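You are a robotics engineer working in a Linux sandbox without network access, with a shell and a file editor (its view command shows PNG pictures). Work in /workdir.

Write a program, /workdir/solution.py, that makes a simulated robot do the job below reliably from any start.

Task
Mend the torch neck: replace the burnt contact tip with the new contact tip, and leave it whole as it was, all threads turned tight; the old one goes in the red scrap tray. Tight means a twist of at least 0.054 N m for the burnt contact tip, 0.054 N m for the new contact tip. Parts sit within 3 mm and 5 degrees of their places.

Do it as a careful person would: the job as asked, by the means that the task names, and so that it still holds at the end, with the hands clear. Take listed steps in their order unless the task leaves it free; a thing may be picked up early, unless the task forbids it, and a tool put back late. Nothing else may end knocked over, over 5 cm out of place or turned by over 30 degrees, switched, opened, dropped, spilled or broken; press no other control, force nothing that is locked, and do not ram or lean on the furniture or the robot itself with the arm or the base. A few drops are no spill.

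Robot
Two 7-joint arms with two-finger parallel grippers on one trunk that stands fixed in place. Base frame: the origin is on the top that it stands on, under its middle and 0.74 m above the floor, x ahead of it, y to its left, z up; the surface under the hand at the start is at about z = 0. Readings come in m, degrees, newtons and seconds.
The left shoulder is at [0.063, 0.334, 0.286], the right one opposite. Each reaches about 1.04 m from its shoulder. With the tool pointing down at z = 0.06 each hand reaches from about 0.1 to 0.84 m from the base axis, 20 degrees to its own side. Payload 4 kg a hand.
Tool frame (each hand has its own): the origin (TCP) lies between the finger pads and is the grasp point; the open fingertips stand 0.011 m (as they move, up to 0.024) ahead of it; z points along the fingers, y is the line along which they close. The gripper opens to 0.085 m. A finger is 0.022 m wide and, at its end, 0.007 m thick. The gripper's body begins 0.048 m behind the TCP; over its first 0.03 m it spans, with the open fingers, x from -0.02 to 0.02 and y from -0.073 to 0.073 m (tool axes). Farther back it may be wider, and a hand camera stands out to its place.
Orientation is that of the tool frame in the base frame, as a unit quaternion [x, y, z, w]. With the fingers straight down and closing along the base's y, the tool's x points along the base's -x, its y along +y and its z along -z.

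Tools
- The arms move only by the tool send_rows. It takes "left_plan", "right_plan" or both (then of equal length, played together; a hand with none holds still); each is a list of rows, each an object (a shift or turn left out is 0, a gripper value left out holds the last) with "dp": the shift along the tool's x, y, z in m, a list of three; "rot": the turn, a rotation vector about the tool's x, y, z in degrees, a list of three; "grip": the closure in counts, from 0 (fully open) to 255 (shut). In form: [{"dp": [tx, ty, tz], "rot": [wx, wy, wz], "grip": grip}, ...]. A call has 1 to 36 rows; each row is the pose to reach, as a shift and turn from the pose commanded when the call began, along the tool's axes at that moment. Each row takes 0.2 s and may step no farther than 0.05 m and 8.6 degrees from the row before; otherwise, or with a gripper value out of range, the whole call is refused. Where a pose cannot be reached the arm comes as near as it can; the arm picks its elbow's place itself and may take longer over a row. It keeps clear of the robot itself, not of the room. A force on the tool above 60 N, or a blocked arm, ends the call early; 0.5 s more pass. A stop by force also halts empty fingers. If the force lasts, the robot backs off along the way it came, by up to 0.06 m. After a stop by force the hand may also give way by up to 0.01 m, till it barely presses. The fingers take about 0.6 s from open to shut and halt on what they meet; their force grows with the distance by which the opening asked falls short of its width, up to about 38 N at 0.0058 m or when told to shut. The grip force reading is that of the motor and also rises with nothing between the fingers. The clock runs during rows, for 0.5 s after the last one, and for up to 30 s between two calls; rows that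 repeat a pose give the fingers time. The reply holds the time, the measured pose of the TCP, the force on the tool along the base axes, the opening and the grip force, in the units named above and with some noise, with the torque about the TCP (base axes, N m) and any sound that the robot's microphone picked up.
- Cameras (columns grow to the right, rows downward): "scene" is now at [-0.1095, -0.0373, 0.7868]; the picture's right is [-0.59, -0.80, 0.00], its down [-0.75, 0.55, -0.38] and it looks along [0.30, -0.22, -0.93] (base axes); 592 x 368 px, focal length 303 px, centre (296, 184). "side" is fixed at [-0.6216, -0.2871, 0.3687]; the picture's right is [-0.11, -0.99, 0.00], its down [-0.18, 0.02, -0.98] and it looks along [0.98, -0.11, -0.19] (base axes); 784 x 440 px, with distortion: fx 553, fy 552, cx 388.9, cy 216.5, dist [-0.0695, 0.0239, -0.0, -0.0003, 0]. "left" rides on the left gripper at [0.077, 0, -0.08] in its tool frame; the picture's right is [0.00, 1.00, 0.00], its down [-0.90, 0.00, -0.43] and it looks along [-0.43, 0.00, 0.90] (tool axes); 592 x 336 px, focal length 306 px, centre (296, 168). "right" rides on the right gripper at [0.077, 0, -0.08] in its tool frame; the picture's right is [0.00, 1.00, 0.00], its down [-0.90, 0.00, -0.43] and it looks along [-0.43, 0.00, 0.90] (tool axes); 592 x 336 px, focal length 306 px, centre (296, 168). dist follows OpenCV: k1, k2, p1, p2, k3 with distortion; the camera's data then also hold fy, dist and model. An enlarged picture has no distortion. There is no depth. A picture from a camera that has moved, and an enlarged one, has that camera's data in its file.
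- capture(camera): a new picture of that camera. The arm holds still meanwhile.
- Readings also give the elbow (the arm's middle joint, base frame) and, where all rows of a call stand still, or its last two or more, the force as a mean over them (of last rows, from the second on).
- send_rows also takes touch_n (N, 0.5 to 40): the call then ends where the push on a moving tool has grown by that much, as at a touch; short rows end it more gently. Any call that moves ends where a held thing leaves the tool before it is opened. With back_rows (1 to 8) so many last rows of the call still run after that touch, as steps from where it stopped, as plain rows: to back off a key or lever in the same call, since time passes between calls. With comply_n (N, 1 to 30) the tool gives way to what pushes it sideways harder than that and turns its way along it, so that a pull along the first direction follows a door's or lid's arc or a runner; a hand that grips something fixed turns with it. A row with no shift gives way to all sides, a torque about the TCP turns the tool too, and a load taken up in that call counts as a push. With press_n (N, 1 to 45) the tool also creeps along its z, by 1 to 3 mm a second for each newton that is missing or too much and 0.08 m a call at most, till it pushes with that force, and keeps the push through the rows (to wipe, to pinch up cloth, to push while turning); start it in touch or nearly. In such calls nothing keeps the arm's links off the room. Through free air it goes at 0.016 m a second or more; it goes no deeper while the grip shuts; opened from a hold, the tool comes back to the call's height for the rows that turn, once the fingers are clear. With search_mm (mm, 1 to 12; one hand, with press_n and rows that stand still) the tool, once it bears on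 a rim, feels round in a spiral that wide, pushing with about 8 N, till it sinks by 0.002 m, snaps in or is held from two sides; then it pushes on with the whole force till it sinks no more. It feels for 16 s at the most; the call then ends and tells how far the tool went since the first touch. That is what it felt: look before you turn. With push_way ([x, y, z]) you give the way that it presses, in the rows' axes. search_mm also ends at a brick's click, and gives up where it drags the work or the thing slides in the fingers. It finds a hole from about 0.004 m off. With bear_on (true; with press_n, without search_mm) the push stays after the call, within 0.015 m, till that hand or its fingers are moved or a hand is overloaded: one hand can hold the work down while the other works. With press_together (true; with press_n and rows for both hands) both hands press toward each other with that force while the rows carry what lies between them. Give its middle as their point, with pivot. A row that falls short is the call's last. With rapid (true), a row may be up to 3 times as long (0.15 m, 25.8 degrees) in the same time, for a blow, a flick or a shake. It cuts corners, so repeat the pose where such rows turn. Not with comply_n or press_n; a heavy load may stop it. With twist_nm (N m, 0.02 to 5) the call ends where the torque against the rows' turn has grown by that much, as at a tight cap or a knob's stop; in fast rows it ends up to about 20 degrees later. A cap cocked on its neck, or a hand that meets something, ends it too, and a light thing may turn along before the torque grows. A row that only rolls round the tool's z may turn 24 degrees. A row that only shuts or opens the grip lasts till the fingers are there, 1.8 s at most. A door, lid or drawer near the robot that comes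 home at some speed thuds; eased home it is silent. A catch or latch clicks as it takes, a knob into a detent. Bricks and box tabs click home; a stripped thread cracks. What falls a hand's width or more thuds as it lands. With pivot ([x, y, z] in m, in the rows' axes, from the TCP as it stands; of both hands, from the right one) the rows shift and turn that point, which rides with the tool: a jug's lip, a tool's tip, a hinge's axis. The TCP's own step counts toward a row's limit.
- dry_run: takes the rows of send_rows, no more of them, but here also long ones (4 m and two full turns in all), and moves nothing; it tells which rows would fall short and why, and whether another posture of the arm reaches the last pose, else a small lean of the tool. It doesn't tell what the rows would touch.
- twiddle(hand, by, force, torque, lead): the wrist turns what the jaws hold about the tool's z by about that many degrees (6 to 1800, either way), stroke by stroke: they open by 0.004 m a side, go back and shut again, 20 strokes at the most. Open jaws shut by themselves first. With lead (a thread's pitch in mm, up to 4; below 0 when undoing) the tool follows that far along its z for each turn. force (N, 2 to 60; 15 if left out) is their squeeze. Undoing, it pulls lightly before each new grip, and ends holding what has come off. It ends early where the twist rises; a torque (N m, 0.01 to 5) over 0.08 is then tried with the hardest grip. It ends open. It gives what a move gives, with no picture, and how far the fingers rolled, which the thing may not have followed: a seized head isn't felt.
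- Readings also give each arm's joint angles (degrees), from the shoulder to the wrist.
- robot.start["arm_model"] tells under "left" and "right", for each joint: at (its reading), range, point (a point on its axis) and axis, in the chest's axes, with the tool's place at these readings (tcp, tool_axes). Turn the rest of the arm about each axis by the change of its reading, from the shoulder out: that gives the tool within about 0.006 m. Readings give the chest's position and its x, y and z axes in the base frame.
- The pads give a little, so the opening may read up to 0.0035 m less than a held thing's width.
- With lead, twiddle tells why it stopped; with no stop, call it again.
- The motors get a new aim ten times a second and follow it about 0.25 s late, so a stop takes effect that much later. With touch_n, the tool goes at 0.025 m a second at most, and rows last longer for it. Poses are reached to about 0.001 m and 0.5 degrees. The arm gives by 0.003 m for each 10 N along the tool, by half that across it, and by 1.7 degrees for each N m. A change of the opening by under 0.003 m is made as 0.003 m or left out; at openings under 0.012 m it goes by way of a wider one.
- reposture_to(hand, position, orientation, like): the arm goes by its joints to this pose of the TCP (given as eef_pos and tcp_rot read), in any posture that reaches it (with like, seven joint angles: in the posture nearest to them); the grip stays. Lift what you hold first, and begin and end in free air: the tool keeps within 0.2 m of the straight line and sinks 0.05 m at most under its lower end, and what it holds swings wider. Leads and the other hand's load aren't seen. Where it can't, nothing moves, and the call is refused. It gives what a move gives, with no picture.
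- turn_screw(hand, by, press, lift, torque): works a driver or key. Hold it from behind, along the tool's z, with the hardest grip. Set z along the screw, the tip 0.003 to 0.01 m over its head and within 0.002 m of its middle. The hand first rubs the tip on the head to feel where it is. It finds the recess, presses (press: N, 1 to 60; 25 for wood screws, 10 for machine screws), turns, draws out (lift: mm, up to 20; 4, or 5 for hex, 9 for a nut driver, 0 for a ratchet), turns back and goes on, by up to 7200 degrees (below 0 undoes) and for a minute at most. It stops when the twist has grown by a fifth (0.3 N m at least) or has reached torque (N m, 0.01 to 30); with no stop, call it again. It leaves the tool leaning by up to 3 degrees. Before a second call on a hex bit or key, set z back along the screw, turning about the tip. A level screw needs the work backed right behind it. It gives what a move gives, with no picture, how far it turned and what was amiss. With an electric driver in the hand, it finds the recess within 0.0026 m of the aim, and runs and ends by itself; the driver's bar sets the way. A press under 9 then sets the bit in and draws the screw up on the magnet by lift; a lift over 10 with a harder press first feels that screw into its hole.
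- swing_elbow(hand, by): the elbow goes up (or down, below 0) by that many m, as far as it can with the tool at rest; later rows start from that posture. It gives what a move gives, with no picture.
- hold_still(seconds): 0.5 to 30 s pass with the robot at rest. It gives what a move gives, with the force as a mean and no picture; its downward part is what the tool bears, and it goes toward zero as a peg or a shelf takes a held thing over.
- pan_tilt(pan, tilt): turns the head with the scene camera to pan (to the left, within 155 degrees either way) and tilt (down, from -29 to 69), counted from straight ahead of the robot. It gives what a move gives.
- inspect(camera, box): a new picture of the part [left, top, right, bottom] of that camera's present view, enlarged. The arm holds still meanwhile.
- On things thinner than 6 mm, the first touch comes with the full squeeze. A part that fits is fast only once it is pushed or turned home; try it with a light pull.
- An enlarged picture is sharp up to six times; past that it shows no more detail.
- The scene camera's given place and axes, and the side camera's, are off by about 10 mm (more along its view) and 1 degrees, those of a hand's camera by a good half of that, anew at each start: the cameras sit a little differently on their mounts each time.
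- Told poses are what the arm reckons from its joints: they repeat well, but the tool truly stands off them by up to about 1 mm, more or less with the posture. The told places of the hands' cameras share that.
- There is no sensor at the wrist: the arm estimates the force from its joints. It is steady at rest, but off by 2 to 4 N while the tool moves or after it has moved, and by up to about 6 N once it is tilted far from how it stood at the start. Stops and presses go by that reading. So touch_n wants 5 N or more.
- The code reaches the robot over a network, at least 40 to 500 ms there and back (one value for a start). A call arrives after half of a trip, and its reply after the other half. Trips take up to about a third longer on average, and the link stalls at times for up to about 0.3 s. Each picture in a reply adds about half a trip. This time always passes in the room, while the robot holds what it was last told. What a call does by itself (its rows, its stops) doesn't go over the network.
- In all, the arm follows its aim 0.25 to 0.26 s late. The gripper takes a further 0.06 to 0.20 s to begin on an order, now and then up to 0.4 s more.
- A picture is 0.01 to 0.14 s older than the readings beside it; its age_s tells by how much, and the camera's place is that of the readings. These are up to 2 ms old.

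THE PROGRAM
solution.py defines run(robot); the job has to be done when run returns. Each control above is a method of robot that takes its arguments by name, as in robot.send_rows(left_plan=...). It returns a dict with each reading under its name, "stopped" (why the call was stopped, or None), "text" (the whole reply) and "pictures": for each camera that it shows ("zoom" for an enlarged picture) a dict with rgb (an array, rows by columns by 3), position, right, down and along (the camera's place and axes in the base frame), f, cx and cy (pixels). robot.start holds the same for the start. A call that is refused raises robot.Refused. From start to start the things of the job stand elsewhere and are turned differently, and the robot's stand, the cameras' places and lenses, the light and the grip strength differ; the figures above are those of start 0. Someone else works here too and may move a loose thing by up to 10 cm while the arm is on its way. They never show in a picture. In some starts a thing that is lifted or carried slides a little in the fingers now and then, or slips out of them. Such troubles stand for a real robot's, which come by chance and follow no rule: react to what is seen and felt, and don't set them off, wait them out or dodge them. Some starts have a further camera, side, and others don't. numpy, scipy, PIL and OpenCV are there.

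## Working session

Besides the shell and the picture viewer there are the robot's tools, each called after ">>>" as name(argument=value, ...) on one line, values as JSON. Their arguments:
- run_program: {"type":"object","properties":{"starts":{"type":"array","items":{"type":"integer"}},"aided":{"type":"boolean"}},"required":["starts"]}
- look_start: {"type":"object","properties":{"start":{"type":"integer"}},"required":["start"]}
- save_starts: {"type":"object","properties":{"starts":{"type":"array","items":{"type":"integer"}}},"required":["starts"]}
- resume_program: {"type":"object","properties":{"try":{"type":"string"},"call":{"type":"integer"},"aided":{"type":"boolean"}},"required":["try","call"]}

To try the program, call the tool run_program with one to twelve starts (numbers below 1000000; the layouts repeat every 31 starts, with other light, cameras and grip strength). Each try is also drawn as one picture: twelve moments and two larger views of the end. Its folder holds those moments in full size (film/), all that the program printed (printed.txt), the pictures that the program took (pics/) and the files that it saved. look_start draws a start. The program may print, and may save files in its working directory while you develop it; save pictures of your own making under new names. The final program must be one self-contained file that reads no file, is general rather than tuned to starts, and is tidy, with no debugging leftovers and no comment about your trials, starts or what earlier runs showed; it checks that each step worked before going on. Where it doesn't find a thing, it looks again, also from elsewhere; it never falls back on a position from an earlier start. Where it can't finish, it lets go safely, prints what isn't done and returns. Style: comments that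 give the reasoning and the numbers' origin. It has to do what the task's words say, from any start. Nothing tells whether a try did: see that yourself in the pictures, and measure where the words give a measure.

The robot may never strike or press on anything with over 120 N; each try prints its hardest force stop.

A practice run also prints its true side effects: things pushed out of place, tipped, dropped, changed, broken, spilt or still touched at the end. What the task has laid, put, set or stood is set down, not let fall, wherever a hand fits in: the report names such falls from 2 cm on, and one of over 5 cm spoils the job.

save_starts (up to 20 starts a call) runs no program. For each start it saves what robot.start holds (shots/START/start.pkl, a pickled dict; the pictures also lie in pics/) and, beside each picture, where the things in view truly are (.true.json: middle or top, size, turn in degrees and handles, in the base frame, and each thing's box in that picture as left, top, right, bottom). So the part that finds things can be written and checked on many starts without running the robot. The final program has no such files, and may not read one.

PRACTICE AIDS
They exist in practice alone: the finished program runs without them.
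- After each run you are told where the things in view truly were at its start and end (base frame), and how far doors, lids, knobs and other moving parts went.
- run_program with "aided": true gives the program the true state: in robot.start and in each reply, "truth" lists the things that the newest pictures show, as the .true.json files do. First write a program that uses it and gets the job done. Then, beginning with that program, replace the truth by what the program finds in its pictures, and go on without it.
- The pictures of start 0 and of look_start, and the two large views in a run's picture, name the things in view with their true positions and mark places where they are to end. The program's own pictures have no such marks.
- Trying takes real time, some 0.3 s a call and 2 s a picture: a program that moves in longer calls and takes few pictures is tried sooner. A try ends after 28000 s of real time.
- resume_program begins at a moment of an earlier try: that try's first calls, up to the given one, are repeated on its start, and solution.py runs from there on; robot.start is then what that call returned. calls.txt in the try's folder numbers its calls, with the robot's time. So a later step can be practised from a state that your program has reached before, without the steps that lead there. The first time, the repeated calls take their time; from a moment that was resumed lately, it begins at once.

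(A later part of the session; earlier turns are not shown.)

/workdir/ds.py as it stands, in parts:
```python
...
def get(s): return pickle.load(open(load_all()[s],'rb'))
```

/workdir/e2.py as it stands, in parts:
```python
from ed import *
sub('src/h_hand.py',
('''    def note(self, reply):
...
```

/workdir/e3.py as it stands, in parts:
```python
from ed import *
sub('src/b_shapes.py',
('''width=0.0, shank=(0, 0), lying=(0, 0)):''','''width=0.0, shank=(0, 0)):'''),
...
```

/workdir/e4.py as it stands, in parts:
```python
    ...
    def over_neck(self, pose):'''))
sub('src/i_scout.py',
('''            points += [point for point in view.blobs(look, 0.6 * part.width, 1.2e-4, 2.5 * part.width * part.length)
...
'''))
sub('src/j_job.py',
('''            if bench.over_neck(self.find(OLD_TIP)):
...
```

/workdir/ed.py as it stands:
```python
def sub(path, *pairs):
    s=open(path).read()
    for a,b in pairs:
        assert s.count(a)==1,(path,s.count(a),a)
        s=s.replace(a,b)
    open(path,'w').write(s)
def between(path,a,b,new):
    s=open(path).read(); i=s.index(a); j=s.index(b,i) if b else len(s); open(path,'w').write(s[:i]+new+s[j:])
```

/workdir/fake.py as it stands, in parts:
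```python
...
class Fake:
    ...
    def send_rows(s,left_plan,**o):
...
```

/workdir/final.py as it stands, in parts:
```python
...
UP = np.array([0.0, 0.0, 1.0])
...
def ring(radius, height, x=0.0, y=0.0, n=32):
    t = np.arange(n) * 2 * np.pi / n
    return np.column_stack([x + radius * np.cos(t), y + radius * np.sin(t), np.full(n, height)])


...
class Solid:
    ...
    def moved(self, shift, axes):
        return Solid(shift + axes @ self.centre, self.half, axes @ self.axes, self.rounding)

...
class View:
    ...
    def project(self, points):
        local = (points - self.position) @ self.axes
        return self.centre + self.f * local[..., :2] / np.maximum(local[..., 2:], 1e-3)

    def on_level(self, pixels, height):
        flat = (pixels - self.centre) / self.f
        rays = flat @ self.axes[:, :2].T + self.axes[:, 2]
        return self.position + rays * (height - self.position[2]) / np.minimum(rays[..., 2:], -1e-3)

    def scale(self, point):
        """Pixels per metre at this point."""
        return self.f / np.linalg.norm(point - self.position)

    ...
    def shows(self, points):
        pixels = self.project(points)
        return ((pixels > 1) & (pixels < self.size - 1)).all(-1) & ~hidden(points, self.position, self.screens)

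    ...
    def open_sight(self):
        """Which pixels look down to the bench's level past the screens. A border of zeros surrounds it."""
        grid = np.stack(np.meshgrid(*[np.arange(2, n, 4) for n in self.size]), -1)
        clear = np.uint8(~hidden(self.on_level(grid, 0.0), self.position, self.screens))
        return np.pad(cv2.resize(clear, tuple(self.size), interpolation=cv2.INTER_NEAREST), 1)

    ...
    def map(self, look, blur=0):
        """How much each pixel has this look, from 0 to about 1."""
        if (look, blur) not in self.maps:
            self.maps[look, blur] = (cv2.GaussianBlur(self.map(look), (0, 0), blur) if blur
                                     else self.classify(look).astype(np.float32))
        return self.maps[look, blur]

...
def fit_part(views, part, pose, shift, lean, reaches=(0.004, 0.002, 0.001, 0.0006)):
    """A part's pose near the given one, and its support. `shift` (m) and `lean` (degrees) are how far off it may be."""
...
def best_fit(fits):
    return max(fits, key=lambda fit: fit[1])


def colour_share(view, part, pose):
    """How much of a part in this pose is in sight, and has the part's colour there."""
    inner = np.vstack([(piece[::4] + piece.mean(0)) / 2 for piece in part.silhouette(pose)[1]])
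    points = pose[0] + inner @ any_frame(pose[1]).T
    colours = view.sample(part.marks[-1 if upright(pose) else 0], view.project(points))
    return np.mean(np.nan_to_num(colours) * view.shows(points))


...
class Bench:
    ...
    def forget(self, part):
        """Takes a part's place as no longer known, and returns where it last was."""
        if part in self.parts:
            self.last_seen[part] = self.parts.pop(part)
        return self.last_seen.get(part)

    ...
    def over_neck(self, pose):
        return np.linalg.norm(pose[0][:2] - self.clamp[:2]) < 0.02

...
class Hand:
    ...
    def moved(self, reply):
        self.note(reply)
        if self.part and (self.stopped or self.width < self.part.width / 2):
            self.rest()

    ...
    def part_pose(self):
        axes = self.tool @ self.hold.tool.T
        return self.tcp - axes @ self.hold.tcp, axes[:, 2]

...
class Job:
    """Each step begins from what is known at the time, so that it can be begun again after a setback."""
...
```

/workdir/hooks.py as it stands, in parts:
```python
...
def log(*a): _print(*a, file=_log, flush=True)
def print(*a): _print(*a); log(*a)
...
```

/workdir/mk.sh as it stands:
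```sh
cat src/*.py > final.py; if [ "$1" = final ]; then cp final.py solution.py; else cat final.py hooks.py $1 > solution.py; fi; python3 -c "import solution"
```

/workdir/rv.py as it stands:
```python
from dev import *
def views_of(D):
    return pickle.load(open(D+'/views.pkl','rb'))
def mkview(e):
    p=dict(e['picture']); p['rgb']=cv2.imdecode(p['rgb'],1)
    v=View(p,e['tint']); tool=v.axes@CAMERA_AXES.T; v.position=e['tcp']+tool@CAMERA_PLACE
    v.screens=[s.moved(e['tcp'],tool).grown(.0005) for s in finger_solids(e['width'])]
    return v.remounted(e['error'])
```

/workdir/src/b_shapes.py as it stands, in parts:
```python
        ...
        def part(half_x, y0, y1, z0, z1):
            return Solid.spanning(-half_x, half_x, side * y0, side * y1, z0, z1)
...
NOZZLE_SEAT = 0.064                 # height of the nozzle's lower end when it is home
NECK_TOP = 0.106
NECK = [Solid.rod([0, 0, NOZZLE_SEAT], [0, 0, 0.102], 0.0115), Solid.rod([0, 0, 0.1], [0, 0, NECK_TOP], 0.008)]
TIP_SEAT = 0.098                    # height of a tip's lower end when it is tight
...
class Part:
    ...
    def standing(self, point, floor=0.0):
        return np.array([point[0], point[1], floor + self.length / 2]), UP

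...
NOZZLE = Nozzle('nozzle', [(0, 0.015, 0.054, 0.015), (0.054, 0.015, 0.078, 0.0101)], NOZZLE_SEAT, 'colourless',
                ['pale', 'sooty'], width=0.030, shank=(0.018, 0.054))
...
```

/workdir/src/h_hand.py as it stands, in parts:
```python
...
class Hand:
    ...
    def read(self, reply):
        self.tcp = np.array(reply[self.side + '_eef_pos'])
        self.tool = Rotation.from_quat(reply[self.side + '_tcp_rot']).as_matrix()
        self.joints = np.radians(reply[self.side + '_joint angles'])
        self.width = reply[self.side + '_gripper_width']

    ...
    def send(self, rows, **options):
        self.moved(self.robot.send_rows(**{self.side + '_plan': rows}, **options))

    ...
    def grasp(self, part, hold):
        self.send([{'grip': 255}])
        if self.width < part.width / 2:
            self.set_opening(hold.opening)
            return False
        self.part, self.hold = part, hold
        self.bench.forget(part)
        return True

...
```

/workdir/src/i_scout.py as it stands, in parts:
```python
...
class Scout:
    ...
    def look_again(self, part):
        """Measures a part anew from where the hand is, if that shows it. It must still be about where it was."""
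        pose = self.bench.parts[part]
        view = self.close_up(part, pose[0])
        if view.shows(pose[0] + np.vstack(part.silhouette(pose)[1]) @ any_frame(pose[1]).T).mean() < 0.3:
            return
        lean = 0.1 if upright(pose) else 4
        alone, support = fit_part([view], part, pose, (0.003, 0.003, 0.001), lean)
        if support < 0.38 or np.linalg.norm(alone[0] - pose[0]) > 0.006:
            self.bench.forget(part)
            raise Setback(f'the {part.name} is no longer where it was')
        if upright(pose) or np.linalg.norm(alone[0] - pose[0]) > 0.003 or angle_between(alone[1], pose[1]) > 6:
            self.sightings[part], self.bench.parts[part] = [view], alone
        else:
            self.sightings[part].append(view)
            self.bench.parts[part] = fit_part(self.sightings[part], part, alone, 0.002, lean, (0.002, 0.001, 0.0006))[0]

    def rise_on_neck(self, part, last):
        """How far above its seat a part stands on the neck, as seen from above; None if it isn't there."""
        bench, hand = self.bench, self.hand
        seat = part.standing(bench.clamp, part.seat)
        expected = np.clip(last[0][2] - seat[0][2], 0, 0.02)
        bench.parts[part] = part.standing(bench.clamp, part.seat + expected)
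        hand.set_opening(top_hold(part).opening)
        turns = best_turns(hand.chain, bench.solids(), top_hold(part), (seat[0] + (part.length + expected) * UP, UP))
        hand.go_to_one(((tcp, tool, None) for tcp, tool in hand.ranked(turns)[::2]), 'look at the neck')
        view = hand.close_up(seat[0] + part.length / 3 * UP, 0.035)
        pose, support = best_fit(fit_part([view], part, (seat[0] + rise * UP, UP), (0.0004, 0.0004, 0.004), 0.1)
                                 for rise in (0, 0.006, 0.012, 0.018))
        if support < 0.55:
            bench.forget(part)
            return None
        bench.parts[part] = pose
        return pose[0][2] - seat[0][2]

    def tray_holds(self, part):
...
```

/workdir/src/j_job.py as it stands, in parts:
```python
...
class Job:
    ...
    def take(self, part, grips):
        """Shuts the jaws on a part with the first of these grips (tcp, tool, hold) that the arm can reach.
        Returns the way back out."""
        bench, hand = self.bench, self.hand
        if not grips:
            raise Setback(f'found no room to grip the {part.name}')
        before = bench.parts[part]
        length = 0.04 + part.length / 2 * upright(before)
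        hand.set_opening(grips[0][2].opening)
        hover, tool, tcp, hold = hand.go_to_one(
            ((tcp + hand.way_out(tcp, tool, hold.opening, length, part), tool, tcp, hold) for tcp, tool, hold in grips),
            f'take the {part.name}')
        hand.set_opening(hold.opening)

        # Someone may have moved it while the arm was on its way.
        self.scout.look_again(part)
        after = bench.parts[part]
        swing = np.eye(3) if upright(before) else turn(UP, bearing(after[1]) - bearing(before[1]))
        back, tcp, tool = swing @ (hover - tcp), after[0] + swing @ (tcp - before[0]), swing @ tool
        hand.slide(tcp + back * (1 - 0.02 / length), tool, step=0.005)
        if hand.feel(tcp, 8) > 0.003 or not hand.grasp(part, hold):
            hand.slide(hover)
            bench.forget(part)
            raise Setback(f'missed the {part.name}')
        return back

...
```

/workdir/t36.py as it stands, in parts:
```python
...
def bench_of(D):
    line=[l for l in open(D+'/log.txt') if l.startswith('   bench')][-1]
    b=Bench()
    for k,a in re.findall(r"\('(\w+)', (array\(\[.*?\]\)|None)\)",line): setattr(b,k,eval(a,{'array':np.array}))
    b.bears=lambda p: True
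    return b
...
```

View /workdir/o.png

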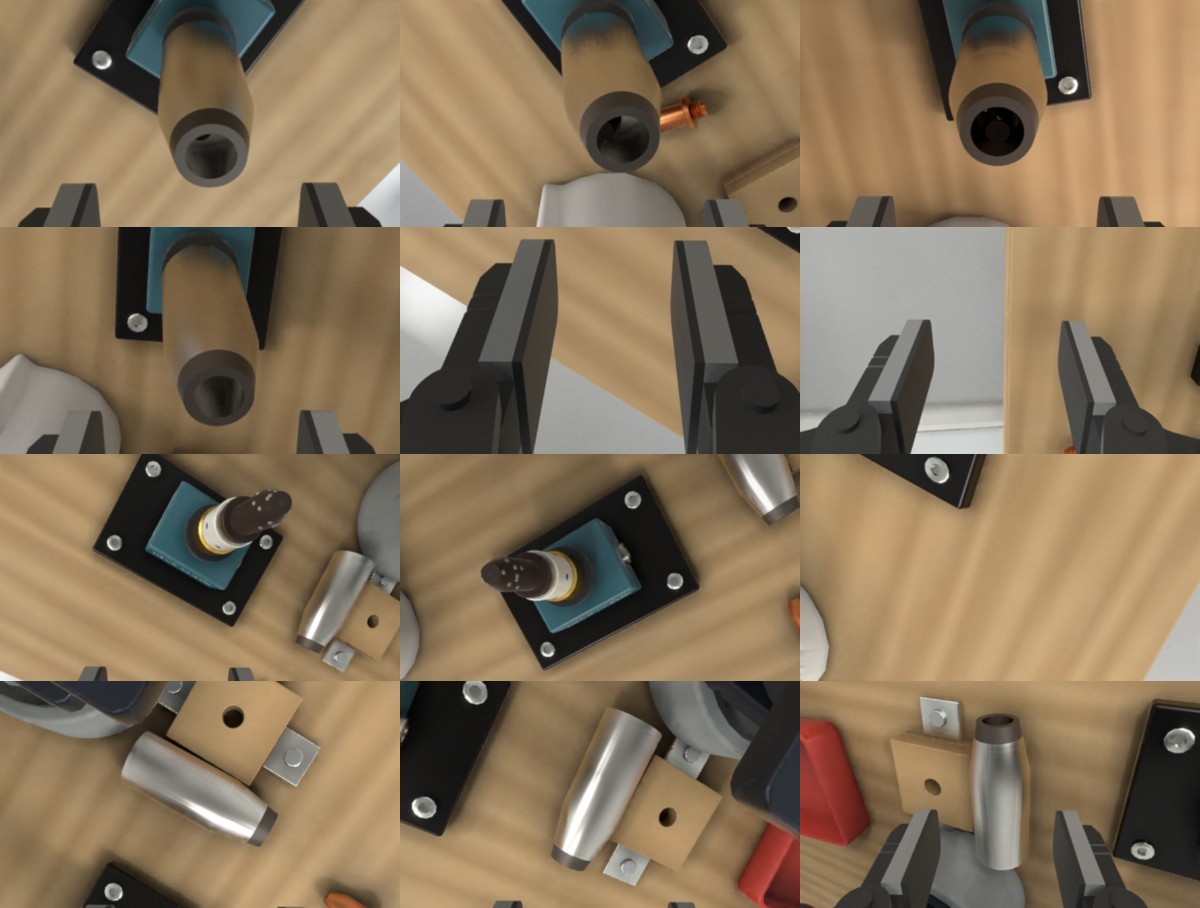

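```bash
cd /workdir && cat > e6.py <<'EOF'
from ed import *
sub('src/b_shapes.py', ("""NECK_TOP = 0.106
""", """NOZZLE_LOOSE = 0.076                # and when it only rests on the neck
NECK_TOP = 0.106
"""))
sub('src/i_scout.py', ("""        if support < 0.55:
            bench.forget(part)
            return None
        bench.parts[part] = pose
        return pose[0][2] - seat[0][2]
""", """        if support < 0.55 and part is NOZZLE:
            # Loose, it lolls by up to 6 degrees, which moves its mouth by 8 mm. The jaws will set it straight.
            pose = part.standing(bench.clamp, NOZZLE_LOOSE)
            support = max(fit_part([view], part, (pose[0] + aside, UP), 0.002, 0.1)[1] for aside in ring(0.006, 0, n=8))
        if support < 0.55:
            bench.forget(part)
            return None
        rise = pose[0][2] - seat[0][2]
        bench.parts[part] = part.standing(bench.clamp, part.seat + rise)
        return rise
"""), ("""        if support < 0.38 or np.linalg.norm(alone[0] - pose[0]) > 0.006:
""", """        # Against things of its own colour it has little outline, so the right colour counts too.
        enough = 0.2 if colour_share(view, part, alone) > 0.7 else 0.38
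        if support < enough or np.linalg.norm(alone[0] - pose[0]) > 0.006:
"""))
sub('src/j_job.py', ("""        # Someone may have moved it while the arm was on its way.
        self.scout.look_again(part)
""", """        if not bench.over_neck(before):
            # Someone may have moved it while the arm was on its way.
            self.scout.look_again(part)
"""))
sub('src/h_hand.py', ("""        self.send([{'grip': 255}])
        if self.width < part.width / 2:
""", """        self.send([{'grip': 255}])
        if self.width < part.width - 0.0055:    # the pads give by up to 3.5 mm
"""))
EOF
python3 e6.py && sh mk.sh && cat dev.py t36.py | head -40
cat > t43.py <<'EOF'
from rv import *
import re,glob
from t36 import bench_of
for D in sorted(glob.glob('runs/044_*'))+sorted(glob.glob('runs/043_*'))[:4]:
    L=open(D+'/log.txt').read(); b=bench_of(D); V={e['n']:e for e in views_of(D)}
    for m in re.finditer(r'> rise_on_neck (\w+).*?\[(\d+)\] inspect',L,re.S):
        e=V[int(m.group(2))]; v=mkview(e); pose=NOZZLE.standing(b.clamp,NOZZLE_LOOSE); seat=NOZZLE.standing(b.clamp,NOZZLE_SEAT)
        st=best_fit(fit_part([v],NOZZLE,(seat[0]+r*UP,UP),(.0004,.0004,.004),.1) for r in (0,.006,.012,.018))
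        f=best_fit(fit_part([v],NOZZLE,(pose[0]+a,UP),.002,.1) for a in ring(.006,0,n=8))
        T=e['truth'].get('torch nozzle',{})
        print(D[5:],m.group(1),m.group(2),'strict %.2f %.1f'%(st[1],1e3*(st[0][0][2]-seat[0][2])),'loose %.2f'%f[1],((f[0][0]-pose[0])*1e3).round(1),T.get('centre'),T.get('tilt'))
EOF
export OMP_NUM_THREADS=1 OPENBLAS_NUM_THREADS=1; python3 t43.py
```

```text
import glob,sys,pickle,time
for _f in sorted(glob.glob('/workdir/src/*.py')): exec(compile(open(_f).read(),_f,'exec'))
from ds import *
from mont import mont
np.set_printoptions(precision=3,suppress=True,linewidth=200)
def draw(view,groups,crop=None,z=1):
    im=cv2.resize(np.uint8(view.rgb),None,fx=z,fy=z,interpolation=cv2.INTER_CUBIC)
    for look,spots,*_ in outline_samples(view,groups):
        for u,v in spots*z: cv2.circle(im,(int(u),int(v)),0 if z==1 else 1,(0,255,0),-1)
    if crop is not None:
        u,v=(view.project(np.array(crop[0]))*z).astype(int); h=crop[1]; im=np.pad(im,((h,h),(h,h),(0,0))); u=np.clip(u,0,im.shape[1]-2*h); v=np.clip(v,0,im.shape[0]-2*h); im=im[v:v+2*h,u:u+2*h]
    return im
def wire(im,view,solids,col=(0,255,0)):
    for s in solids:
        P=s.centre+box(-1,1,-1,1,-1,1)*s.half@s.axes.T; uv=view.project(P)
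        if np.abs(uv).max()>1e4: continue
        for i in range(8):
            for b in (1,2,4):
                if not i&b: cv2.line(im,tuple(np.int32((uv[i]-.5)*16)),tuple(np.int32((uv[i|b]-.5)*16)),col,1,cv2.LINE_AA,4)
    return im
from rv import *
import re,os
from multiprocessing import Pool
def bench_of(D):
    line=[l for l in open(D+'/log.txt') if l.startswith('   bench')][-1]
    b=Bench()
    for k,a in re.findall(r"\('(\w+)', (array\(\[.*?\]\)|None)\)",line): setattr(b,k,eval(a,{'array':np.array}))
    b.bears=lambda p: True
    return b
NAME='burnt contact tip'
def one(D):
    out=[]; b=bench_of(D); sc=Scout.__new__(Scout); sc.bench=b
    for e in views_of(D):
        T=e['truth'].get(NAME)
        if T is None or e['width']<.02 or e['n']<60 or (T['centre'][2]>.1): continue
        v=mkview(e); c=np.array(T['centre'])
        N=e['truth'].get('torch nozzle'); b.parts={}
        if N: b.parts[NOZZLE]=NOZZLE.standing(N['centre'])
        vis=bool(v.shows(c[None])[0] and (c-v.position)@v.axes[:,2]>0 and not hidden(c,v.position,b.standing_screens()))
        if v.f<400:
044_start155 nozzle 87 strict 0.20 10.6 loose 1.00 [-1.2 -2.6  0.1] [0.024, -0.182, 0.115] 2
044_start156 nozzle 113 strict 0.03 2.6 loose 0.13 [-8.6 -3.1 -0.9] [-0.031, -0.191, 0.015] 90
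044_start157 nozzle 64 strict 0.11 5.2 loose 0.82 [4.1 6.7 0.7] [0.027, -0.177, 0.115] 6
044_start157 nozzle 232 strict 0.15 1.4 loose 0.97 [ 5.4  5.4 -1.1] [0.027, -0.177, 0.115] 6
044_start159 nozzle 53 strict 0.40 1.5 loose 0.99 [0.8 7.6 0.9] [0.111, -0.151, 0.115] 6
044_start159 nozzle 193 strict 0.40 1.3 loose 1.00 [2.2 7.1 0.4] [0.111, -0.152, 0.115] 6
044_start160 nozzle 55 strict 0.07 19.4 loose 0.98 [ 7.3  0.3 -0.6] [0.028, -0.18, 0.115] 5
044_start160 nozzle 273 strict 0.06 16.3 loose 0.90 [ 6.7 -2.7 -0.4] [0.028, -0.182, 0.115] 5
043_start131 new 160 strict 0.01 6.5 loose 0.15 [ 8.5  3.4 -1.1] [0.135, -0.18, 0.039] 0
043_start131 new 189 strict 0.03 2.2 loose 0.04 [ 7.7 -2.1  1.1] [0.135, -0.18, 0.039] 0
043_start131 nozzle 216 strict 1.00 -0.6 loose 0.80 [ -1.7  -1.2 -10.3] [0.025, -0.18, 0.103] 0
043_start136 new 185 strict 0.10 -5.1 loose 0.20 [ 9.  -0.1 -1.9] [0.191, -0.235, 0.039] 0
043_start136 new 210 strict 0.09 15.6 loose 0.14 [3.4 6.1 1.4] [0.191, -0.235, 0.039] 0
043_start136 nozzle 235 strict 1.00 0.6 loose 0.82 [-0.1  1.5 -9.8] [0.11, -0.155, 0.103] 0
043_start138 new 204 strict 0.02 21.9 loose 0.11 [ 6.7 -7.1 -2.1] [0.234, -0.33, 0.039] 0
043_start138 new 233 strict 0.10 20.3 loose 0.17 [-1.3 -8.  -1.1] [0.234, -0.33, 0.039] 0
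043_start138 nozzle 258 strict 0.92 0.1 loose 0.31 [-5.3  3.3 -2.4] [0.025, -0.18, 0.103] 0
043_start139 new 172 strict 0.10 -6.2 loose 0.15 [ 6.5 -7.6 -2.1] [0.215, -0.3, 0.039] 0
043_start139 new 201 strict 0.09 6.2 loose 0.12 [ 1.2 -7.   0.9] [0.215, -0.3, 0.039] 0
043_start139 nozzle 225 strict 0.94 -0.2 loose 0.34 [-3.   5.1 -2.7] [0.025, -0.18, 0.103] 0
```

```bash
cd /workdir && cat > x4.py <<'EOF'

# ---- dev only: let the nozzle fall just over the neck, once on the way off and once on the way back
_done = set()
def _drop(job, key):
    hand = job.hand
    if hand.part is NOZZLE and key not in _done:
        _done.add(key); print('DROP', key, hand.part_pose()[0].round(3))
        job.robot.send_rows(left_plan=[{'grip': int(255 * (1 - (hand.width + .008) / .085))}]); hand.moved(job.robot.send_rows(left_plan=[{'grip': 255}]))
_sd, _ua = Job.set_down, Job.upright_at
def sd(self, options): _drop(self, 'off'); return _sd(self, options)
def ua(self, middle): _drop(self, 'back'); return _ua(self, middle)
Job.set_down, Job.upright_at = sd, ua
EOF
sh mk.sh x4.py
```

```text
(no output)
```

>>> run_program(starts=[157,159,160,162,163,164], aided=true)

```text
start 157: the program ran to its end; ended at 687 s after 282 calls; force stops 0; side effects: none; picture: runs/045_start157/film.png
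truly, at the start (base frame, m): new contact tip middle [0.075, -0.241, 0.008], turned -145.0 degrees; torch nozzle middle [0.025, -0.18, 0.103], turned -45.0 degrees; scrap top [0.311, -0.32, 0.004], turned -45.0 degrees; leaflet middle [0.32, 0.0, 0.133], turned -29.0 degrees; red scrap tray middle [0.311, -0.32, 0.013], turned -45.0 degrees
truly, at the end (base frame, m): gas diffuser middle [0.025, -0.18, 0.091], turned -45.0 degrees; new contact tip middle [0.025, -0.18, 0.119], turned -24.0 degrees; torch nozzle middle [0.025, -0.18, 0.103], turned -71.0 degrees; scrap top [0.311, -0.321, 0.004], turned -45.0 degrees; leaflet middle [0.32, 0.0, 0.133], turned -29.0 degrees; red scrap tray middle [0.311, -0.321, 0.013], turned -45.0 degrees
DROP off [ 0.025 -0.181  0.206]
![47] heard: thud
Setback: the nozzle slipped out of the fingers
![64] stopped (left hand): the held thing left the tool; the commanded pose is now the measured one
Setback: the nozzle slipped out of the fingers
![199] the left tool went since the first touch: [0.0009, 0.0014, -0.0018]
DROP back [ 0.025 -0.181  0.207]
Setback: the nozzle slipped out of the fingers
The torch neck is mended.
END 687.3 s 282 calls 0 refused; cpu 30 | leaf [ -5. -17.] 3.4 tray [-2. -2.] holder [-1. -1.] rise noz 12.0 turn 1200 laid neck [-0.   0.2 -0. ] rise new 3.7 turn 1108 rise new 0.4 rise noz 12.5 rise noz -0.4

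start 159: the program ran to its end; ended at 644 s after 237 calls; force stops 0; side effects: none; picture: runs/045_start159/film.png
truly, at the start (base frame, m): new contact tip middle [0.189, -0.073, 0.008], turned -179.0 degrees; torch nozzle middle [0.11, -0.155, 0.103], turned 90.0 degrees; scrap top [0.047, 0.183, 0.004], turned 89.0 degrees
truly, at the end (base frame, m): new contact tip middle [0.11, -0.155, 0.119], turned 119.0 degrees; torch nozzle middle [0.11, -0.155, 0.103], turned 84.0 degrees; scrap top [0.047, 0.182, 0.004], turned 89.0 degrees; clamp bar middle [0.04, -0.61, 0.007], turned 88.0 degrees; star knob middle [0.04, -0.535, 0.016], turned 90.0 degrees; leaflet middle [-0.176, -0.068, 0.133], turned 90.0 degrees; red scrap tray middle [0.047, 0.182, 0.013], turned 89.0 degrees
DROP off [ 0.109 -0.154  0.207]
![42] heard: thud
Setback: the nozzle slipped out of the fingers
DROP back [ 0.11  -0.155  0.207]
Setback: the nozzle slipped out of the fingers
The torch neck is mended.
END 643.5 s 237 calls 0 refused; cpu 18 | leaf [ 8. -1.] -1.2 tray [ 2. -3.] holder [ 1. -1.] rise noz 12.0 turn 1200 laid neck [-0.1  0.1 -0. ] rise new 5.4 turn 1062 rise new 0.6 rise noz 12.0 rise noz 0.2

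start 160: the program ran to its end; ended at 631 s after 252 calls; force stops 0; side effects: none; picture: runs/045_start160/film.png
truly, at the start (base frame, m): new contact tip middle [0.037, -0.08, 0.008], turned 124.0 degrees; torch nozzle middle [0.025, -0.18, 0.103], turned -45.0 degrees; scrap top [0.255, -0.395, 0.004], turned -31.0 degrees; leaflet middle [0.419, -0.125, 0.133], turned -27.0 degrees; red scrap tray middle [0.255, -0.395, 0.013], turned -31.0 degrees
truly, at the end (base frame, m): new contact tip middle [0.025, -0.18, 0.119], turned -9.0 degrees; torch nozzle middle [0.025, -0.18, 0.103], turned -33.0 degrees; burnt contact tip middle [0.263, -0.38, 0.012], turned -159.0 degrees; scrap top [0.255, -0.395, 0.004], turned -31.0 degrees; red scrap tray middle [0.255, -0.395, 0.013], turned -31.0 degrees; leaflet middle [0.419, -0.125, 0.133], turned -27.0 degrees
DROP off [ 0.025 -0.18   0.207]
![44] heard: thud
Setback: the nozzle slipped out of the fingers
DROP back [ 0.025 -0.18   0.207]
![229] heard: thud
Setback: the nozzle slipped out of the fingers
The torch neck is mended.
END 630.4 s 252 calls 0 refused; cpu 26 | leaf [-1.  2.] -0.5 tray [10. -6.] holder [-2. -0.] rise noz 10.8 turn 1200 laid neck [-0.   0.4 -0. ] rise new 4.9 turn 1047 rise new 0.6 rise noz 12.0 rise noz 0.0

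start 162: the program ran to its end; ended at 642 s after 248 calls; force stops 0; side effects: none; picture: runs/045_start162/film.png
truly, at the start (base frame, m): new contact tip middle [0.18, -0.37, 0.008], turned -117.0 degrees; torch nozzle middle [0.025, -0.18, 0.103], turned -45.0 degrees; scrap top [0.317, -0.41, 0.004], turned -28.0 degrees; leaflet middle [0.346, -0.144, 0.133], turned -49.0 degrees; red scrap tray middle [0.317, -0.41, 0.013], turned -28.0 degrees
truly, at the end (base frame, m): new contact tip middle [0.025, -0.18, 0.119], turned 87.0 degrees; torch nozzle middle [0.025, -0.18, 0.103], turned -53.0 degrees; burnt contact tip middle [0.304, -0.391, 0.012], turned 26.0 degrees; scrap top [0.317, -0.411, 0.004], turned -28.0 degrees; leaflet middle [0.346, -0.144, 0.133], turned -49.0 degrees
DROP off [ 0.024 -0.18   0.207]
Setback: the nozzle slipped out of the fingers
![173] the left tool went since the first touch: [-0.0002, 0.0003, -0.0022] stopped in row 2 (left hand): it sank and bears again, or is held from two sides; the commanded pose is now the measured one
DROP back [ 0.025 -0.18   0.207]
![226] heard: thud
Setback: the nozzle slipped out of the fingers
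The torch neck is mended.
END 642.0 s 248 calls 0 refused; cpu 29 | leaf [-0.  1.] -0.8 tray [ 7. -6.] holder [-2.  1.] rise noz 12.0 turn 1200 laid neck [ 0. -0.  0.] rise new 3.8 turn 1041 rise new 1.3 rise noz 12.0 rise noz -0.1

start 163: the program ran to its end; ended at 1229 s after 550 calls; force stops 0; side effects: none; picture: runs/045_start163/film.png
truly, at the start (base frame, m): new contact tip middle [0.199, -0.363, 0.008], turned -122.0 degrees; torch nozzle middle [0.025, -0.18, 0.103], turned -45.0 degrees; scrap top [0.264, -0.477, 0.004], turned -37.0 degrees; leaflet middle [0.337, -0.083, 0.133], turned -64.0 degrees; red scrap tray middle [0.264, -0.477, 0.013], turned -37.0 degrees
truly, at the end (base frame, m): new contact tip middle [0.025, -0.18, 0.119], turned 65.0 degrees; torch nozzle middle [0.025, -0.18, 0.103], turned -41.0 degrees; burnt contact tip middle [0.262, -0.478, 0.012], turned 10.0 degrees; scrap top [0.265, -0.48, 0.004], turned -37.0 degrees; leaflet middle [0.337, -0.083, 0.133], turned -64.0 degrees; red scrap tray middle [0.265, -0.48, 0.013], turned -37.0 degrees
DROP off [ 0.025 -0.18   0.207]
![52] heard: thud
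Setback: the nozzle slipped out of the fingers
![234] stopped (left hand): the held thing left the tool; the commanded pose is now the measured one
Setback: the nozzle slipped out of the fingers
Setback: didn't find the nozzle
DROP back [ 0.025 -0.181  0.207]
![530] heard: thud
Setback: the nozzle slipped out of the fingers
The torch neck is mended.
END 1228.5 s 550 calls 0 refused; cpu 93 | leaf [-3.  5.] -0.6 tray None holder [-0. -1.] rise noz 12.0 turn 1200 laid neck [ 0. -0.  0.] rise new 4.9 turn 1048 rise new 0.8 rise noz 12.2 rise noz 0.1

start 164: the program ran to its end; ended at 641 s after 250 calls; force stops 0; side effects: none; picture: runs/045_start164/film.png
truly, at the start (base frame, m): new contact tip middle [0.209, -0.349, 0.008], turned -127.0 degrees; torch nozzle middle [0.025, -0.18, 0.103], turned -45.0 degrees; scrap top [0.277, -0.452, 0.004], turned -65.0 degrees; red scrap tray middle [0.277, -0.452, 0.013], turned -65.0 degrees; leaflet middle [0.296, -0.024, 0.133], turned -35.0 degrees
truly, at the end (base frame, m): new contact tip middle [0.025, -0.18, 0.119], turned 14.0 degrees; torch nozzle middle [0.025, -0.18, 0.103], turned -64.0 degrees; burnt contact tip middle [0.288, -0.439, 0.012], turned -14.0 degrees; scrap top [0.278, -0.452, 0.004], turned -65.0 degrees; leaflet middle [0.296, -0.024, 0.133], turned -35.0 degrees; red scrap tray middle [0.278, -0.452, 0.013], turned -65.0 degrees
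DROP off [ 0.025 -0.18   0.208]
Setback: the nozzle slipped out of the fingers
DROP back [ 0.025 -0.18   0.206]
Setback: the nozzle slipped out of the fingers
The torch neck is mended.
END 640.8 s 250 calls 0 refused; cpu 23 | leaf [ -2. -13.] 0.4 tray None holder [0. 2.] rise noz 12.0 turn 1080 laid neck [-0.  -0.3  0. ] rise new 4.6 turn 1048 rise new 0.1 rise noz 12.0 rise noz -0.3
```

```bash
cd /workdir && awk '/\[234\]/,/didn.t find the nozzle/' runs/045_start163/log.txt | grep -v "repos" | cut -c1-170 | head -70; echo ....; awk '/didn.t find the nozzle/,/DROP back/' runs/045_start163/log.txt | grep -v "repos" | cut -c1-170 | tail -50
```

```text
![234] stopped (left hand): the held thing left the tool; the commanded pose is now the measured one
Setback: the nozzle slipped out of the fingers
> back_off
  [237] 654s send_ 1  [ 0.0675 -0.0973  0.117 ] [  1.9   0.1 -92.8] w 0.0259 F [-1.2, 0.2, 0.1] q [ 88  31   0 104   0  47   4]
> refit_nozzle
> locate nozzle
> look_at
  [240] capture left
> look_at
  [243] capture left
  [245] inspect left
   fit nozzle 1 [ 0.1282 -0.1343  0.015 ] tilt 90.0 to 52 sup 0.0 moved [-0.3  0.4 -0. ] TRUE [0.077, -0.088, 0.039] 0
   fit nozzle 1 [ 0.1262 -0.1377  0.015 ] tilt 90.0 to 55 sup 0.0 moved [ 0.2  0.2 -0. ] TRUE [0.077, -0.088, 0.039] 0
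   fit nozzle 1 [ 0.1282 -0.1343  0.015 ] tilt 90.0 to 52 sup 0.0 moved [-0.3  0.4 -0. ] TRUE [0.077, -0.088, 0.039] 0
   fit nozzle 1 [ 0.1307 -0.1314  0.015 ] tilt 90.0 to 51 sup 0.0 moved [-0.2  0.1 -0. ] TRUE [0.077, -0.088, 0.039] 0
   fit nozzle 1 [ 0.1242 -0.1394  0.015 ] tilt 90.0 to -129 sup 0.0 moved [-1.8 -1.5  0. ] TRUE [0.077, -0.088, 0.039] 0
   fit nozzle 1 [ 0.127  -0.1339  0.015 ] tilt 90.0 to -129 sup 0.0 moved [-1.5  0.9  0. ] TRUE [0.077, -0.088, 0.039] 0
   fit nozzle 1 [ 0.1315 -0.1317  0.015 ] tilt 90.0 to -124 sup 0.0 moved [ 0.6 -0.1 -0. ] TRUE [0.077, -0.088, 0.039] 0
> look_at
  [248] capture left
  [250] inspect left
   fit nozzle 1 [ 0.1499 -0.2449  0.017 ] tilt 87.0 to -11 sup 0.0 moved [0.4 0.1 0. ] TRUE [0.077, -0.088, 0.039] 0
   fit nozzle 1 [ 0.1452 -0.244   0.0167] tilt 87.5 to -10 sup 0.0 moved [-0.4  0.3 -0. ] TRUE [0.077, -0.088, 0.039] 0
   fit nozzle 1 [ 0.1496 -0.2455  0.0174] tilt 86.5 to -9 sup 0.0 moved [ 0.  -0.5 -0. ] TRUE [0.077, -0.088, 0.039] 0
   fit nozzle 1 [ 0.1509 -0.2458  0.0183] tilt 85.5 to -12 sup 0.0 moved [-2.6 -0.1 -0. ] TRUE [0.077, -0.088, 0.039] 0
   fit nozzle 1 [ 0.1465 -0.2446  0.0167] tilt 96.5 to 170 sup 0.0 moved [ 0.9 -0.3  0. ] TRUE [0.077, -0.088, 0.039] 0
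   fit nozzle 1 [ 0.1506 -0.2458  0.0168] tilt 97.5 to 171 sup 0.0 moved [ 1.1 -0.8  0. ] TRUE [0.077, -0.088, 0.039] 0
   fit nozzle 1 [ 0.1529 -0.246   0.0172] tilt 99.0 to 172 sup 0.0 moved [-0.6 -0.4 -0. ] TRUE [0.077, -0.088, 0.039] 0
> scene_views
  [252] capture scene
  [253] inspect scene
> look_at
  [256] capture left
> look_at
  [259] capture left
  [261] inspect left
   fit nozzle 1 [ 0.104  -0.3022  0.0216] tilt 80.1 to -3 sup 0.09 moved [-4.2  0.7  0. ] TRUE [0.077, -0.088, 0.039] 0
   fit nozzle 1 [ 0.1013 -0.3024  0.0186] tilt 85.0 to -4 sup 0.04 moved [-3.   0.1  0. ] TRUE [0.077, -0.088, 0.039] 0
   fit nozzle 1 [ 0.1053 -0.3024  0.0209] tilt 81.0 to -3 sup 0.03 moved [-3.   0.5  0. ] TRUE [0.077, -0.088, 0.039] 0
   fit nozzle 1 [ 0.1123 -0.304   0.0216] tilt 80.0 to -5 sup 0.02 moved [ 0.  -0.7 -0. ] TRUE [0.077, -0.088, 0.039] 0
   fit nozzle 1 [ 0.1045 -0.3024  0.0172] tilt 99.0 to 173 sup 0.02 moved [ 0.3  0.1 -0. ] TRUE [0.077, -0.088, 0.039] 0
   fit nozzle 1 [ 0.1072 -0.3014  0.0202] tilt 105.5 to 175 sup 0.01 moved [-1.1  1.5 -0. ] TRUE [0.077, -0.088, 0.039] 0
   fit nozzle 1 [ 0.1121 -0.3023  0.0208] tilt 106.5 to 176 sup 0.01 moved [-0.1  1.  -0. ] TRUE [0.077, -0.088, 0.039] 0
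> look_at
  [264] capture left
  [266] inspect left
   fit nozzle 1 [ 0.1552 -0.2357  0.0178] tilt 86.0 to -30 sup 0.03 moved [0.5 1.2 0. ] TRUE [0.077, -0.088, 0.039] 0
   fit nozzle 1 [ 0.1543 -0.2364  0.017 ] tilt 87.0 to -28 sup 0.02 moved [ 3.2 -1.3  0. ] TRUE [0.077, -0.088, 0.039] 0
   fit nozzle 1 [ 0.1553 -0.2358  0.0174] tilt 86.5 to -30 sup 0.02 moved [ 0.6  1.  -0. ] TRUE [0.077, -0.088, 0.039] 0
   fit nozzle 1 [ 0.1558 -0.2366  0.0183] tilt 85.5 to -28 sup 0.02 moved [-2.4  2.1 -0. ] TRUE [0.077, -0.088, 0.039] 0
   fit nozzle 1 [ 0.1537 -0.2363  0.0167] tilt 96.5 to 148 sup 0.01 moved [ 2.6 -1.2  0. ] TRUE [0.077, -0.088, 0.039] 0
   fit nozzle 1 [ 0.1533 -0.2374  0.0168] tilt 97.5 to 150 sup 0.01 moved [-1.4 -0.6  0. ] TRUE [0.077, -0.088, 0.039] 0
   fit nozzle 1 [ 0.1549 -0.2382  0.0172] tilt 99.0 to 151 sup 0.0 moved [-3.3  0.5 -0. ] TRUE [0.077, -0.088, 0.039] 0
> look_at
  [271] capture left
> look_at
< go 3.1 False
< go 3.2 False
< go 0.0 False
< look_at 7.6 
  [276] capture left
  [278] inspect left
   fit nozzle 1 [-0.2308  0.1192  0.015 ] tilt 90.0 to 7 sup 0.0 moved [-0.1  0.5 -0. ] TRUE [0.077, -0.088, 0.039] 0
   fit nozzle 1 [-0.2339  0.1188  0.015 ] tilt 90.0 to 7 sup 0.01 moved [ 0.8  0.7 -0. ] TRUE [0.077, -0.088, 0.039] 0
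   fit nozzle 1 [-0.2308  0.1192  0.015 ] tilt 90.0 to 7 sup 0.0 moved [-0.1  0.5 -0. ] TRUE [0.077, -0.088, 0.039] 0
   fit nozzle 1 [-0.2259  0.1202  0.015 ] tilt 90.0 to 8 sup 0.0 moved [ 0.8  1.  -0. ] TRUE [0.077, -0.088, 0.039] 0
   fit nozzle 1 [-0.2349  0.1189  0.015 ] tilt 90.0 to -172 sup 0.0 moved [-0.2  0.7  0. ] TRUE [0.077, -0.088, 0.039] 0
   fit nozzle 1 [-0.2301  0.1197  0.015 ] tilt 90.0 to -171 sup 0.0 moved [ 0.6  1.  -0. ] TRUE [0.077, -0.088, 0.039] 0
   fit nozzle 1 [-0.2288  0.1196  0.015 ] tilt 90.0 to -172 sup 0.0 moved [-2.1  0.4  0. ] TRUE [0.077, -0.088, 0.039] 0
> look_at
....
   fit nozzle 1 [ 0.0264 -0.1829  0.079 ] tilt 90.0 to 163 sup 0.1 moved [ 0.9  0.2 -0. ] TRUE [0.077, -0.088, 0.039] 0
   fit nozzle 1 [ 0.0226 -0.1816  0.079 ] tilt 90.0 to 160 sup 0.09 moved [ 0.9  0.3 -0. ] TRUE [0.077, -0.088, 0.039] 0
   fit nozzle 1 [ 0.0299 -0.1845  0.0788] tilt 130.0 to -17 sup 0.08 moved [ 0.6 -0.3 -0. ] TRUE [0.077, -0.088, 0.039] 0
   fit nozzle 1 [ 0.0259 -0.1838  0.079 ] tilt 90.0 to -18 sup 0.04 moved [ 0.4 -0.8 -0. ] TRUE [0.077, -0.088, 0.039] 0
   fit nozzle 1 [ 0.0211 -0.1804  0.079 ] tilt 90.0 to -17 sup 0.03 moved [-0.6  1.5  0. ] TRUE [0.077, -0.088, 0.039] 0
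> look_at
  [487] capture left
  [489] inspect left
   fit nozzle 1 [ 0.0848 -0.1989  0.0481] tilt 1.0 to 156 sup 0.08 moved [ 0.1  0.  -0.4] TRUE [0.077, -0.088, 0.039] 0
> look_at
  [494] capture left
> look_at
  [497] capture left
  [499] inspect left
   fit nozzle 1 [ 0.1951 -0.2756  0.0183] tilt 85.6 to 125 sup 0.05 moved [ 1.   0.4 -0. ] TRUE [0.077, -0.088, 0.039] 0
   fit nozzle 1 [ 0.1952 -0.2759  0.017 ] tilt 87.0 to 125 sup 0.04 moved [-1.1  3.6 -0. ] TRUE [0.077, -0.088, 0.039] 0
   fit nozzle 1 [ 0.1949 -0.2756  0.0178] tilt 86.0 to 125 sup 0.05 moved [ 0.8  0.5 -0. ] TRUE [0.077, -0.088, 0.039] 0
   fit nozzle 1 [ 0.1948 -0.2753  0.0183] tilt 85.5 to 125 sup 0.05 moved [ 2.9 -2.6 -0. ] TRUE [0.077, -0.088, 0.039] 0
   fit nozzle 1 [ 0.1951 -0.2761  0.0167] tilt 96.5 to -50 sup 0.02 moved [-1.2  3.3  0. ] TRUE [0.077, -0.088, 0.039] 0
   fit nozzle 1 [ 0.1953 -0.276   0.0168] tilt 97.4 to -50 sup 0.02 moved [ 1.2  0.1 -0. ] TRUE [0.077, -0.088, 0.039] 0
   fit nozzle 1 [ 0.1955 -0.2759  0.0172] tilt 98.9 to -50 sup 0.02 moved [ 3.6 -3.2 -0. ] TRUE [0.077, -0.088, 0.039] 0
> look_at
  [502] capture left
  [504] inspect left
   fit nozzle 1 [ 0.0354 -0.1675  0.0754] tilt 50.6 to -58 sup 0.1 moved [-0.6  0.6  0. ] TRUE [0.077, -0.088, 0.039] 0
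   fit nozzle 1 [ 0.0337 -0.1649  0.064 ] tilt 90.0 to -60 sup 0.07 moved [-0.3 -0.1 -0. ] TRUE [0.077, -0.088, 0.039] 0
   fit nozzle 1 [ 0.0366 -0.1705  0.064 ] tilt 90.0 to -59 sup 0.19 moved [ 0.7 -2.3 -0. ] TRUE [0.077, -0.088, 0.039] 0
   fit nozzle 1 [ 0.0365 -0.1712  0.064 ] tilt 90.0 to -58 sup 0.15 moved [-1.4  0.5  0. ] TRUE [0.077, -0.088, 0.039] 0
   fit nozzle 1 [ 0.0332 -0.1654  0.064 ] tilt 90.0 to 121 sup 0.11 moved [-0.7 -0.7  0. ] TRUE [0.077, -0.088, 0.039] 0
   fit nozzle 1 [ 0.0362 -0.1687  0.064 ] tilt 90.0 to 120 sup 0.17 moved [ 0.3 -0.6  0. ] TRUE [0.077, -0.088, 0.039] 0
   fit nozzle 1 [ 0.0361 -0.1694  0.064 ] tilt 90.0 to 118 sup 0.17 moved [-1.9  2.2  0. ] TRUE [0.077, -0.088, 0.039] 0
> look_at
  [509] capture left
> look_at
  [514] capture left
  [516] inspect left
   fit nozzle 1 [ 0.0772 -0.0896  0.0376] tilt 1.6 to 125 sup 0.99 moved [ 0.4 -0.6 -0.6] TRUE [0.077, -0.088, 0.039] 0
> bring_to_neck nozzle
> pick_up nozzle
> take_upright nozzle
> take nozzle
  [517] 1166s send_ 1  [ 0.1286 -0.0909  0.1377] [ -12.6   12.7 -150.1] w 0.0439 F [0.4, 0.6, 1.7] q [ 66  24  -3 115 -26  36 101]
> look_again nozzle
  [521] inspect left
   fit nozzle 1 [ 0.077  -0.0894  0.0386] tilt 1.6 to 125 sup 0.9 moved [-0.2  0.2  1. ] TRUE [0.077, -0.088, 0.039] 0
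  [522] 1176s send_ 4  [ 0.0771 -0.0894  0.1025] [ -0.2  -0.3 -99.8] w 0.0439 F [-0.1, 1.2, 1.0] q [ 88  30   1 109   0  41  12]
  [523] 1182s send_ 30 {'touch_n': 8} [ 0.0769 -0.0893  0.0435] [ -0.2  -0.3 -99.8] w 0.0439 F [0.1, 1.0, 1.0] q [ 88  37   0 111   0  31  12]
  [524] 1184s send_ 1  [ 0.0767 -0.0892  0.0435] [ -0.2  -0.1 -99.8] w 0.03 F [0.2, 0.9, 1.0] q [ 88  37   0 111   0  31  12]
  [525] 1185s send_ 1  [ 0.0771 -0.0898  0.0588] [ -0.2  -0.1 -99.8] w 0.03 F [0.7, 1.2, -2.7] q [ 88  35   0 111   0  34  12]
DROP back [ 0.025 -0.181  0.207]
```

```bash
cd /workdir && grep -n "\[22[5-9]\]\|\[23[0-9]\]\|\[24[0-3]\]" runs/045_start163/log.txt | cut -c1-190; cat > t44.py <<'EOF'
from rv import *
from t36 import bench_of
D='runs/045_start163'; b=bench_of(D); ims=[]; c=np.array([.077,-.088,.078])
for e in views_of(D):
    v=mkview(e)
    if e['n']>=238 and v.f<400 and v.shows(c[None])[0]:
        im=np.uint8(v.rgb).copy(); u=v.project(c); 
        m=v.map('sooty',1)
        n,lab,st,mid=cv2.connectedComponentsWithStats(np.uint8(m>.5)*v.open_sight[1:-1,1:-1])
        k=np.bincount(lab[int(u[1])-8:int(u[1])+9,int(u[0])-8:int(u[0])+9].ravel()); k[0]=0; k=k.argmax()
        print(e['n'],u,'area',st[k,4]/v.scale(v.on_level(mid[k],.018))**2 if k else None)
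        im[(m>.5)&(np.indices(m.shape).sum(0)%3==0)]=(0,255,0); cv2.circle(im,tuple(np.int32(u)),25,(255,0,0),1); ims.append(im)
ims=ims[:6]; ims+=[ims[0]*0]*(6-len(ims))
cv2.imwrite('o.png',np.vstack([np.hstack(ims[i:i+2]) for i in range(0,6,2)])[...,::-1])
EOF
export OMP_NUM_THREADS=1 OPENBLAS_NUM_THREADS=1; python3 t44.py
```

```text
313:  [225] 634s repos 0  [ 0.0634 -0.0913  0.1417] [ -1.1  -1.  -83.8] w 0.0439 F [-0.9, 0.3, 0.2] q [ 89  26  -1 107   2  46  -8]
314:  [226] 635s repos 0  [ 0.0751 -0.08    0.1246] [ -0.1  -0.1 -80. ] w 0.0439 F [-0.6, 0.2, -0.9] q [ 88  27   1 109   0  44  -7]
316:  [229] inspect left
318:  [230] 639s send_ 5  [ 0.0743 -0.0807  0.1034] [ -0.1  -0.1 -80.1] w 0.0439 F [-1.3, -0.1, -0.1] q [ 88  29   1 110   0  40  -7]
319:  [231] 645s send_ 30 {'touch_n': 8} [ 0.0748 -0.08    0.0449] [ -0.1  -0.1 -80. ] w 0.0439 F [-1.3, 0.3, -0.3] q [ 88  36   0 113   0  31  -8]
320:  [232] 647s send_ 1  [ 0.0748 -0.08    0.0451] [ -0.    0.2 -80.1] w 0.0293 F [-0.9, -0.1, -0.1] q [ 88  36   0 113   0  31  -7]
321:  [233] 648s send_ 1  [ 0.0747 -0.0795  0.0592] [  0.1   0.2 -80.1] w 0.0293 F [-1.2, -0.1, -3.0] q [ 88  35   0 112   0  33  -7]
322:  [234] 650s repos 0  [ 0.0672 -0.0991  0.1191] [  1.8   0.1 -93. ] w 0.0 F [-0.7, 0.1, 1.1] q [ 88  30   0 104   0  47   4] stopped (left hand): the held thing left the tool; the comman
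323:![234] stopped (left hand): the held thing left the tool; the commanded pose is now the measured one
326:  [237] 654s send_ 1  [ 0.0675 -0.0973  0.117 ] [  1.9   0.1 -92.8] w 0.0259 F [-1.2, 0.2, 0.1] q [ 88  31   0 104   0  47   4]
330:  [238] 656s repos 0  [ 0.0673 -0.0875  0.1287] [ -0.1   0.2 -90. ] w 0.0259 F [-0.8, -0.3, -0.4] q [ 89  27   0 107   0  45   2]
331:  [240] capture left
333:  [241] 662s repos 0  [ 0.0725 -0.0652  0.1468] [ -0.2   0.2 -29.9] w 0.0259 F [-0.9, 0.3, -1.5] q [ 87  23  -1 110   0  46 -58]
334:  [243] capture left
240 [285.269 188.733] area 0.00022123378210612893
243 [337.994 146.287] area 2.2988230695930076e-05
307 [259.886  31.022] area 0.00032532681315030433
316 [457.484  55.693] area 0.00029527228170897707
321 [298.579 160.223] area 1.3970744021799559e-05
329 [292.838 319.048] area 0.00025657968068026345
341 [312.883 191.44 ] area 0.0001415984865012425
410 [289.544 115.891] area None
413 [210.231 119.268] area 3.3725402737037147e-05
418 [360.382  14.182] area 0.00042935986131664277
433 [ 64.044 219.64 ] area 0.0004567610294935685
455 [303.333 125.816] area None
487 [ 65.284 250.035] area 0.00046927436565700326
502 [324.363 260.448] area 8.508636975715274e-05
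509 [104.492 222.168] area 0.000749792313211119
514 [371.316 131.386] area 0.00017258714002792627
```

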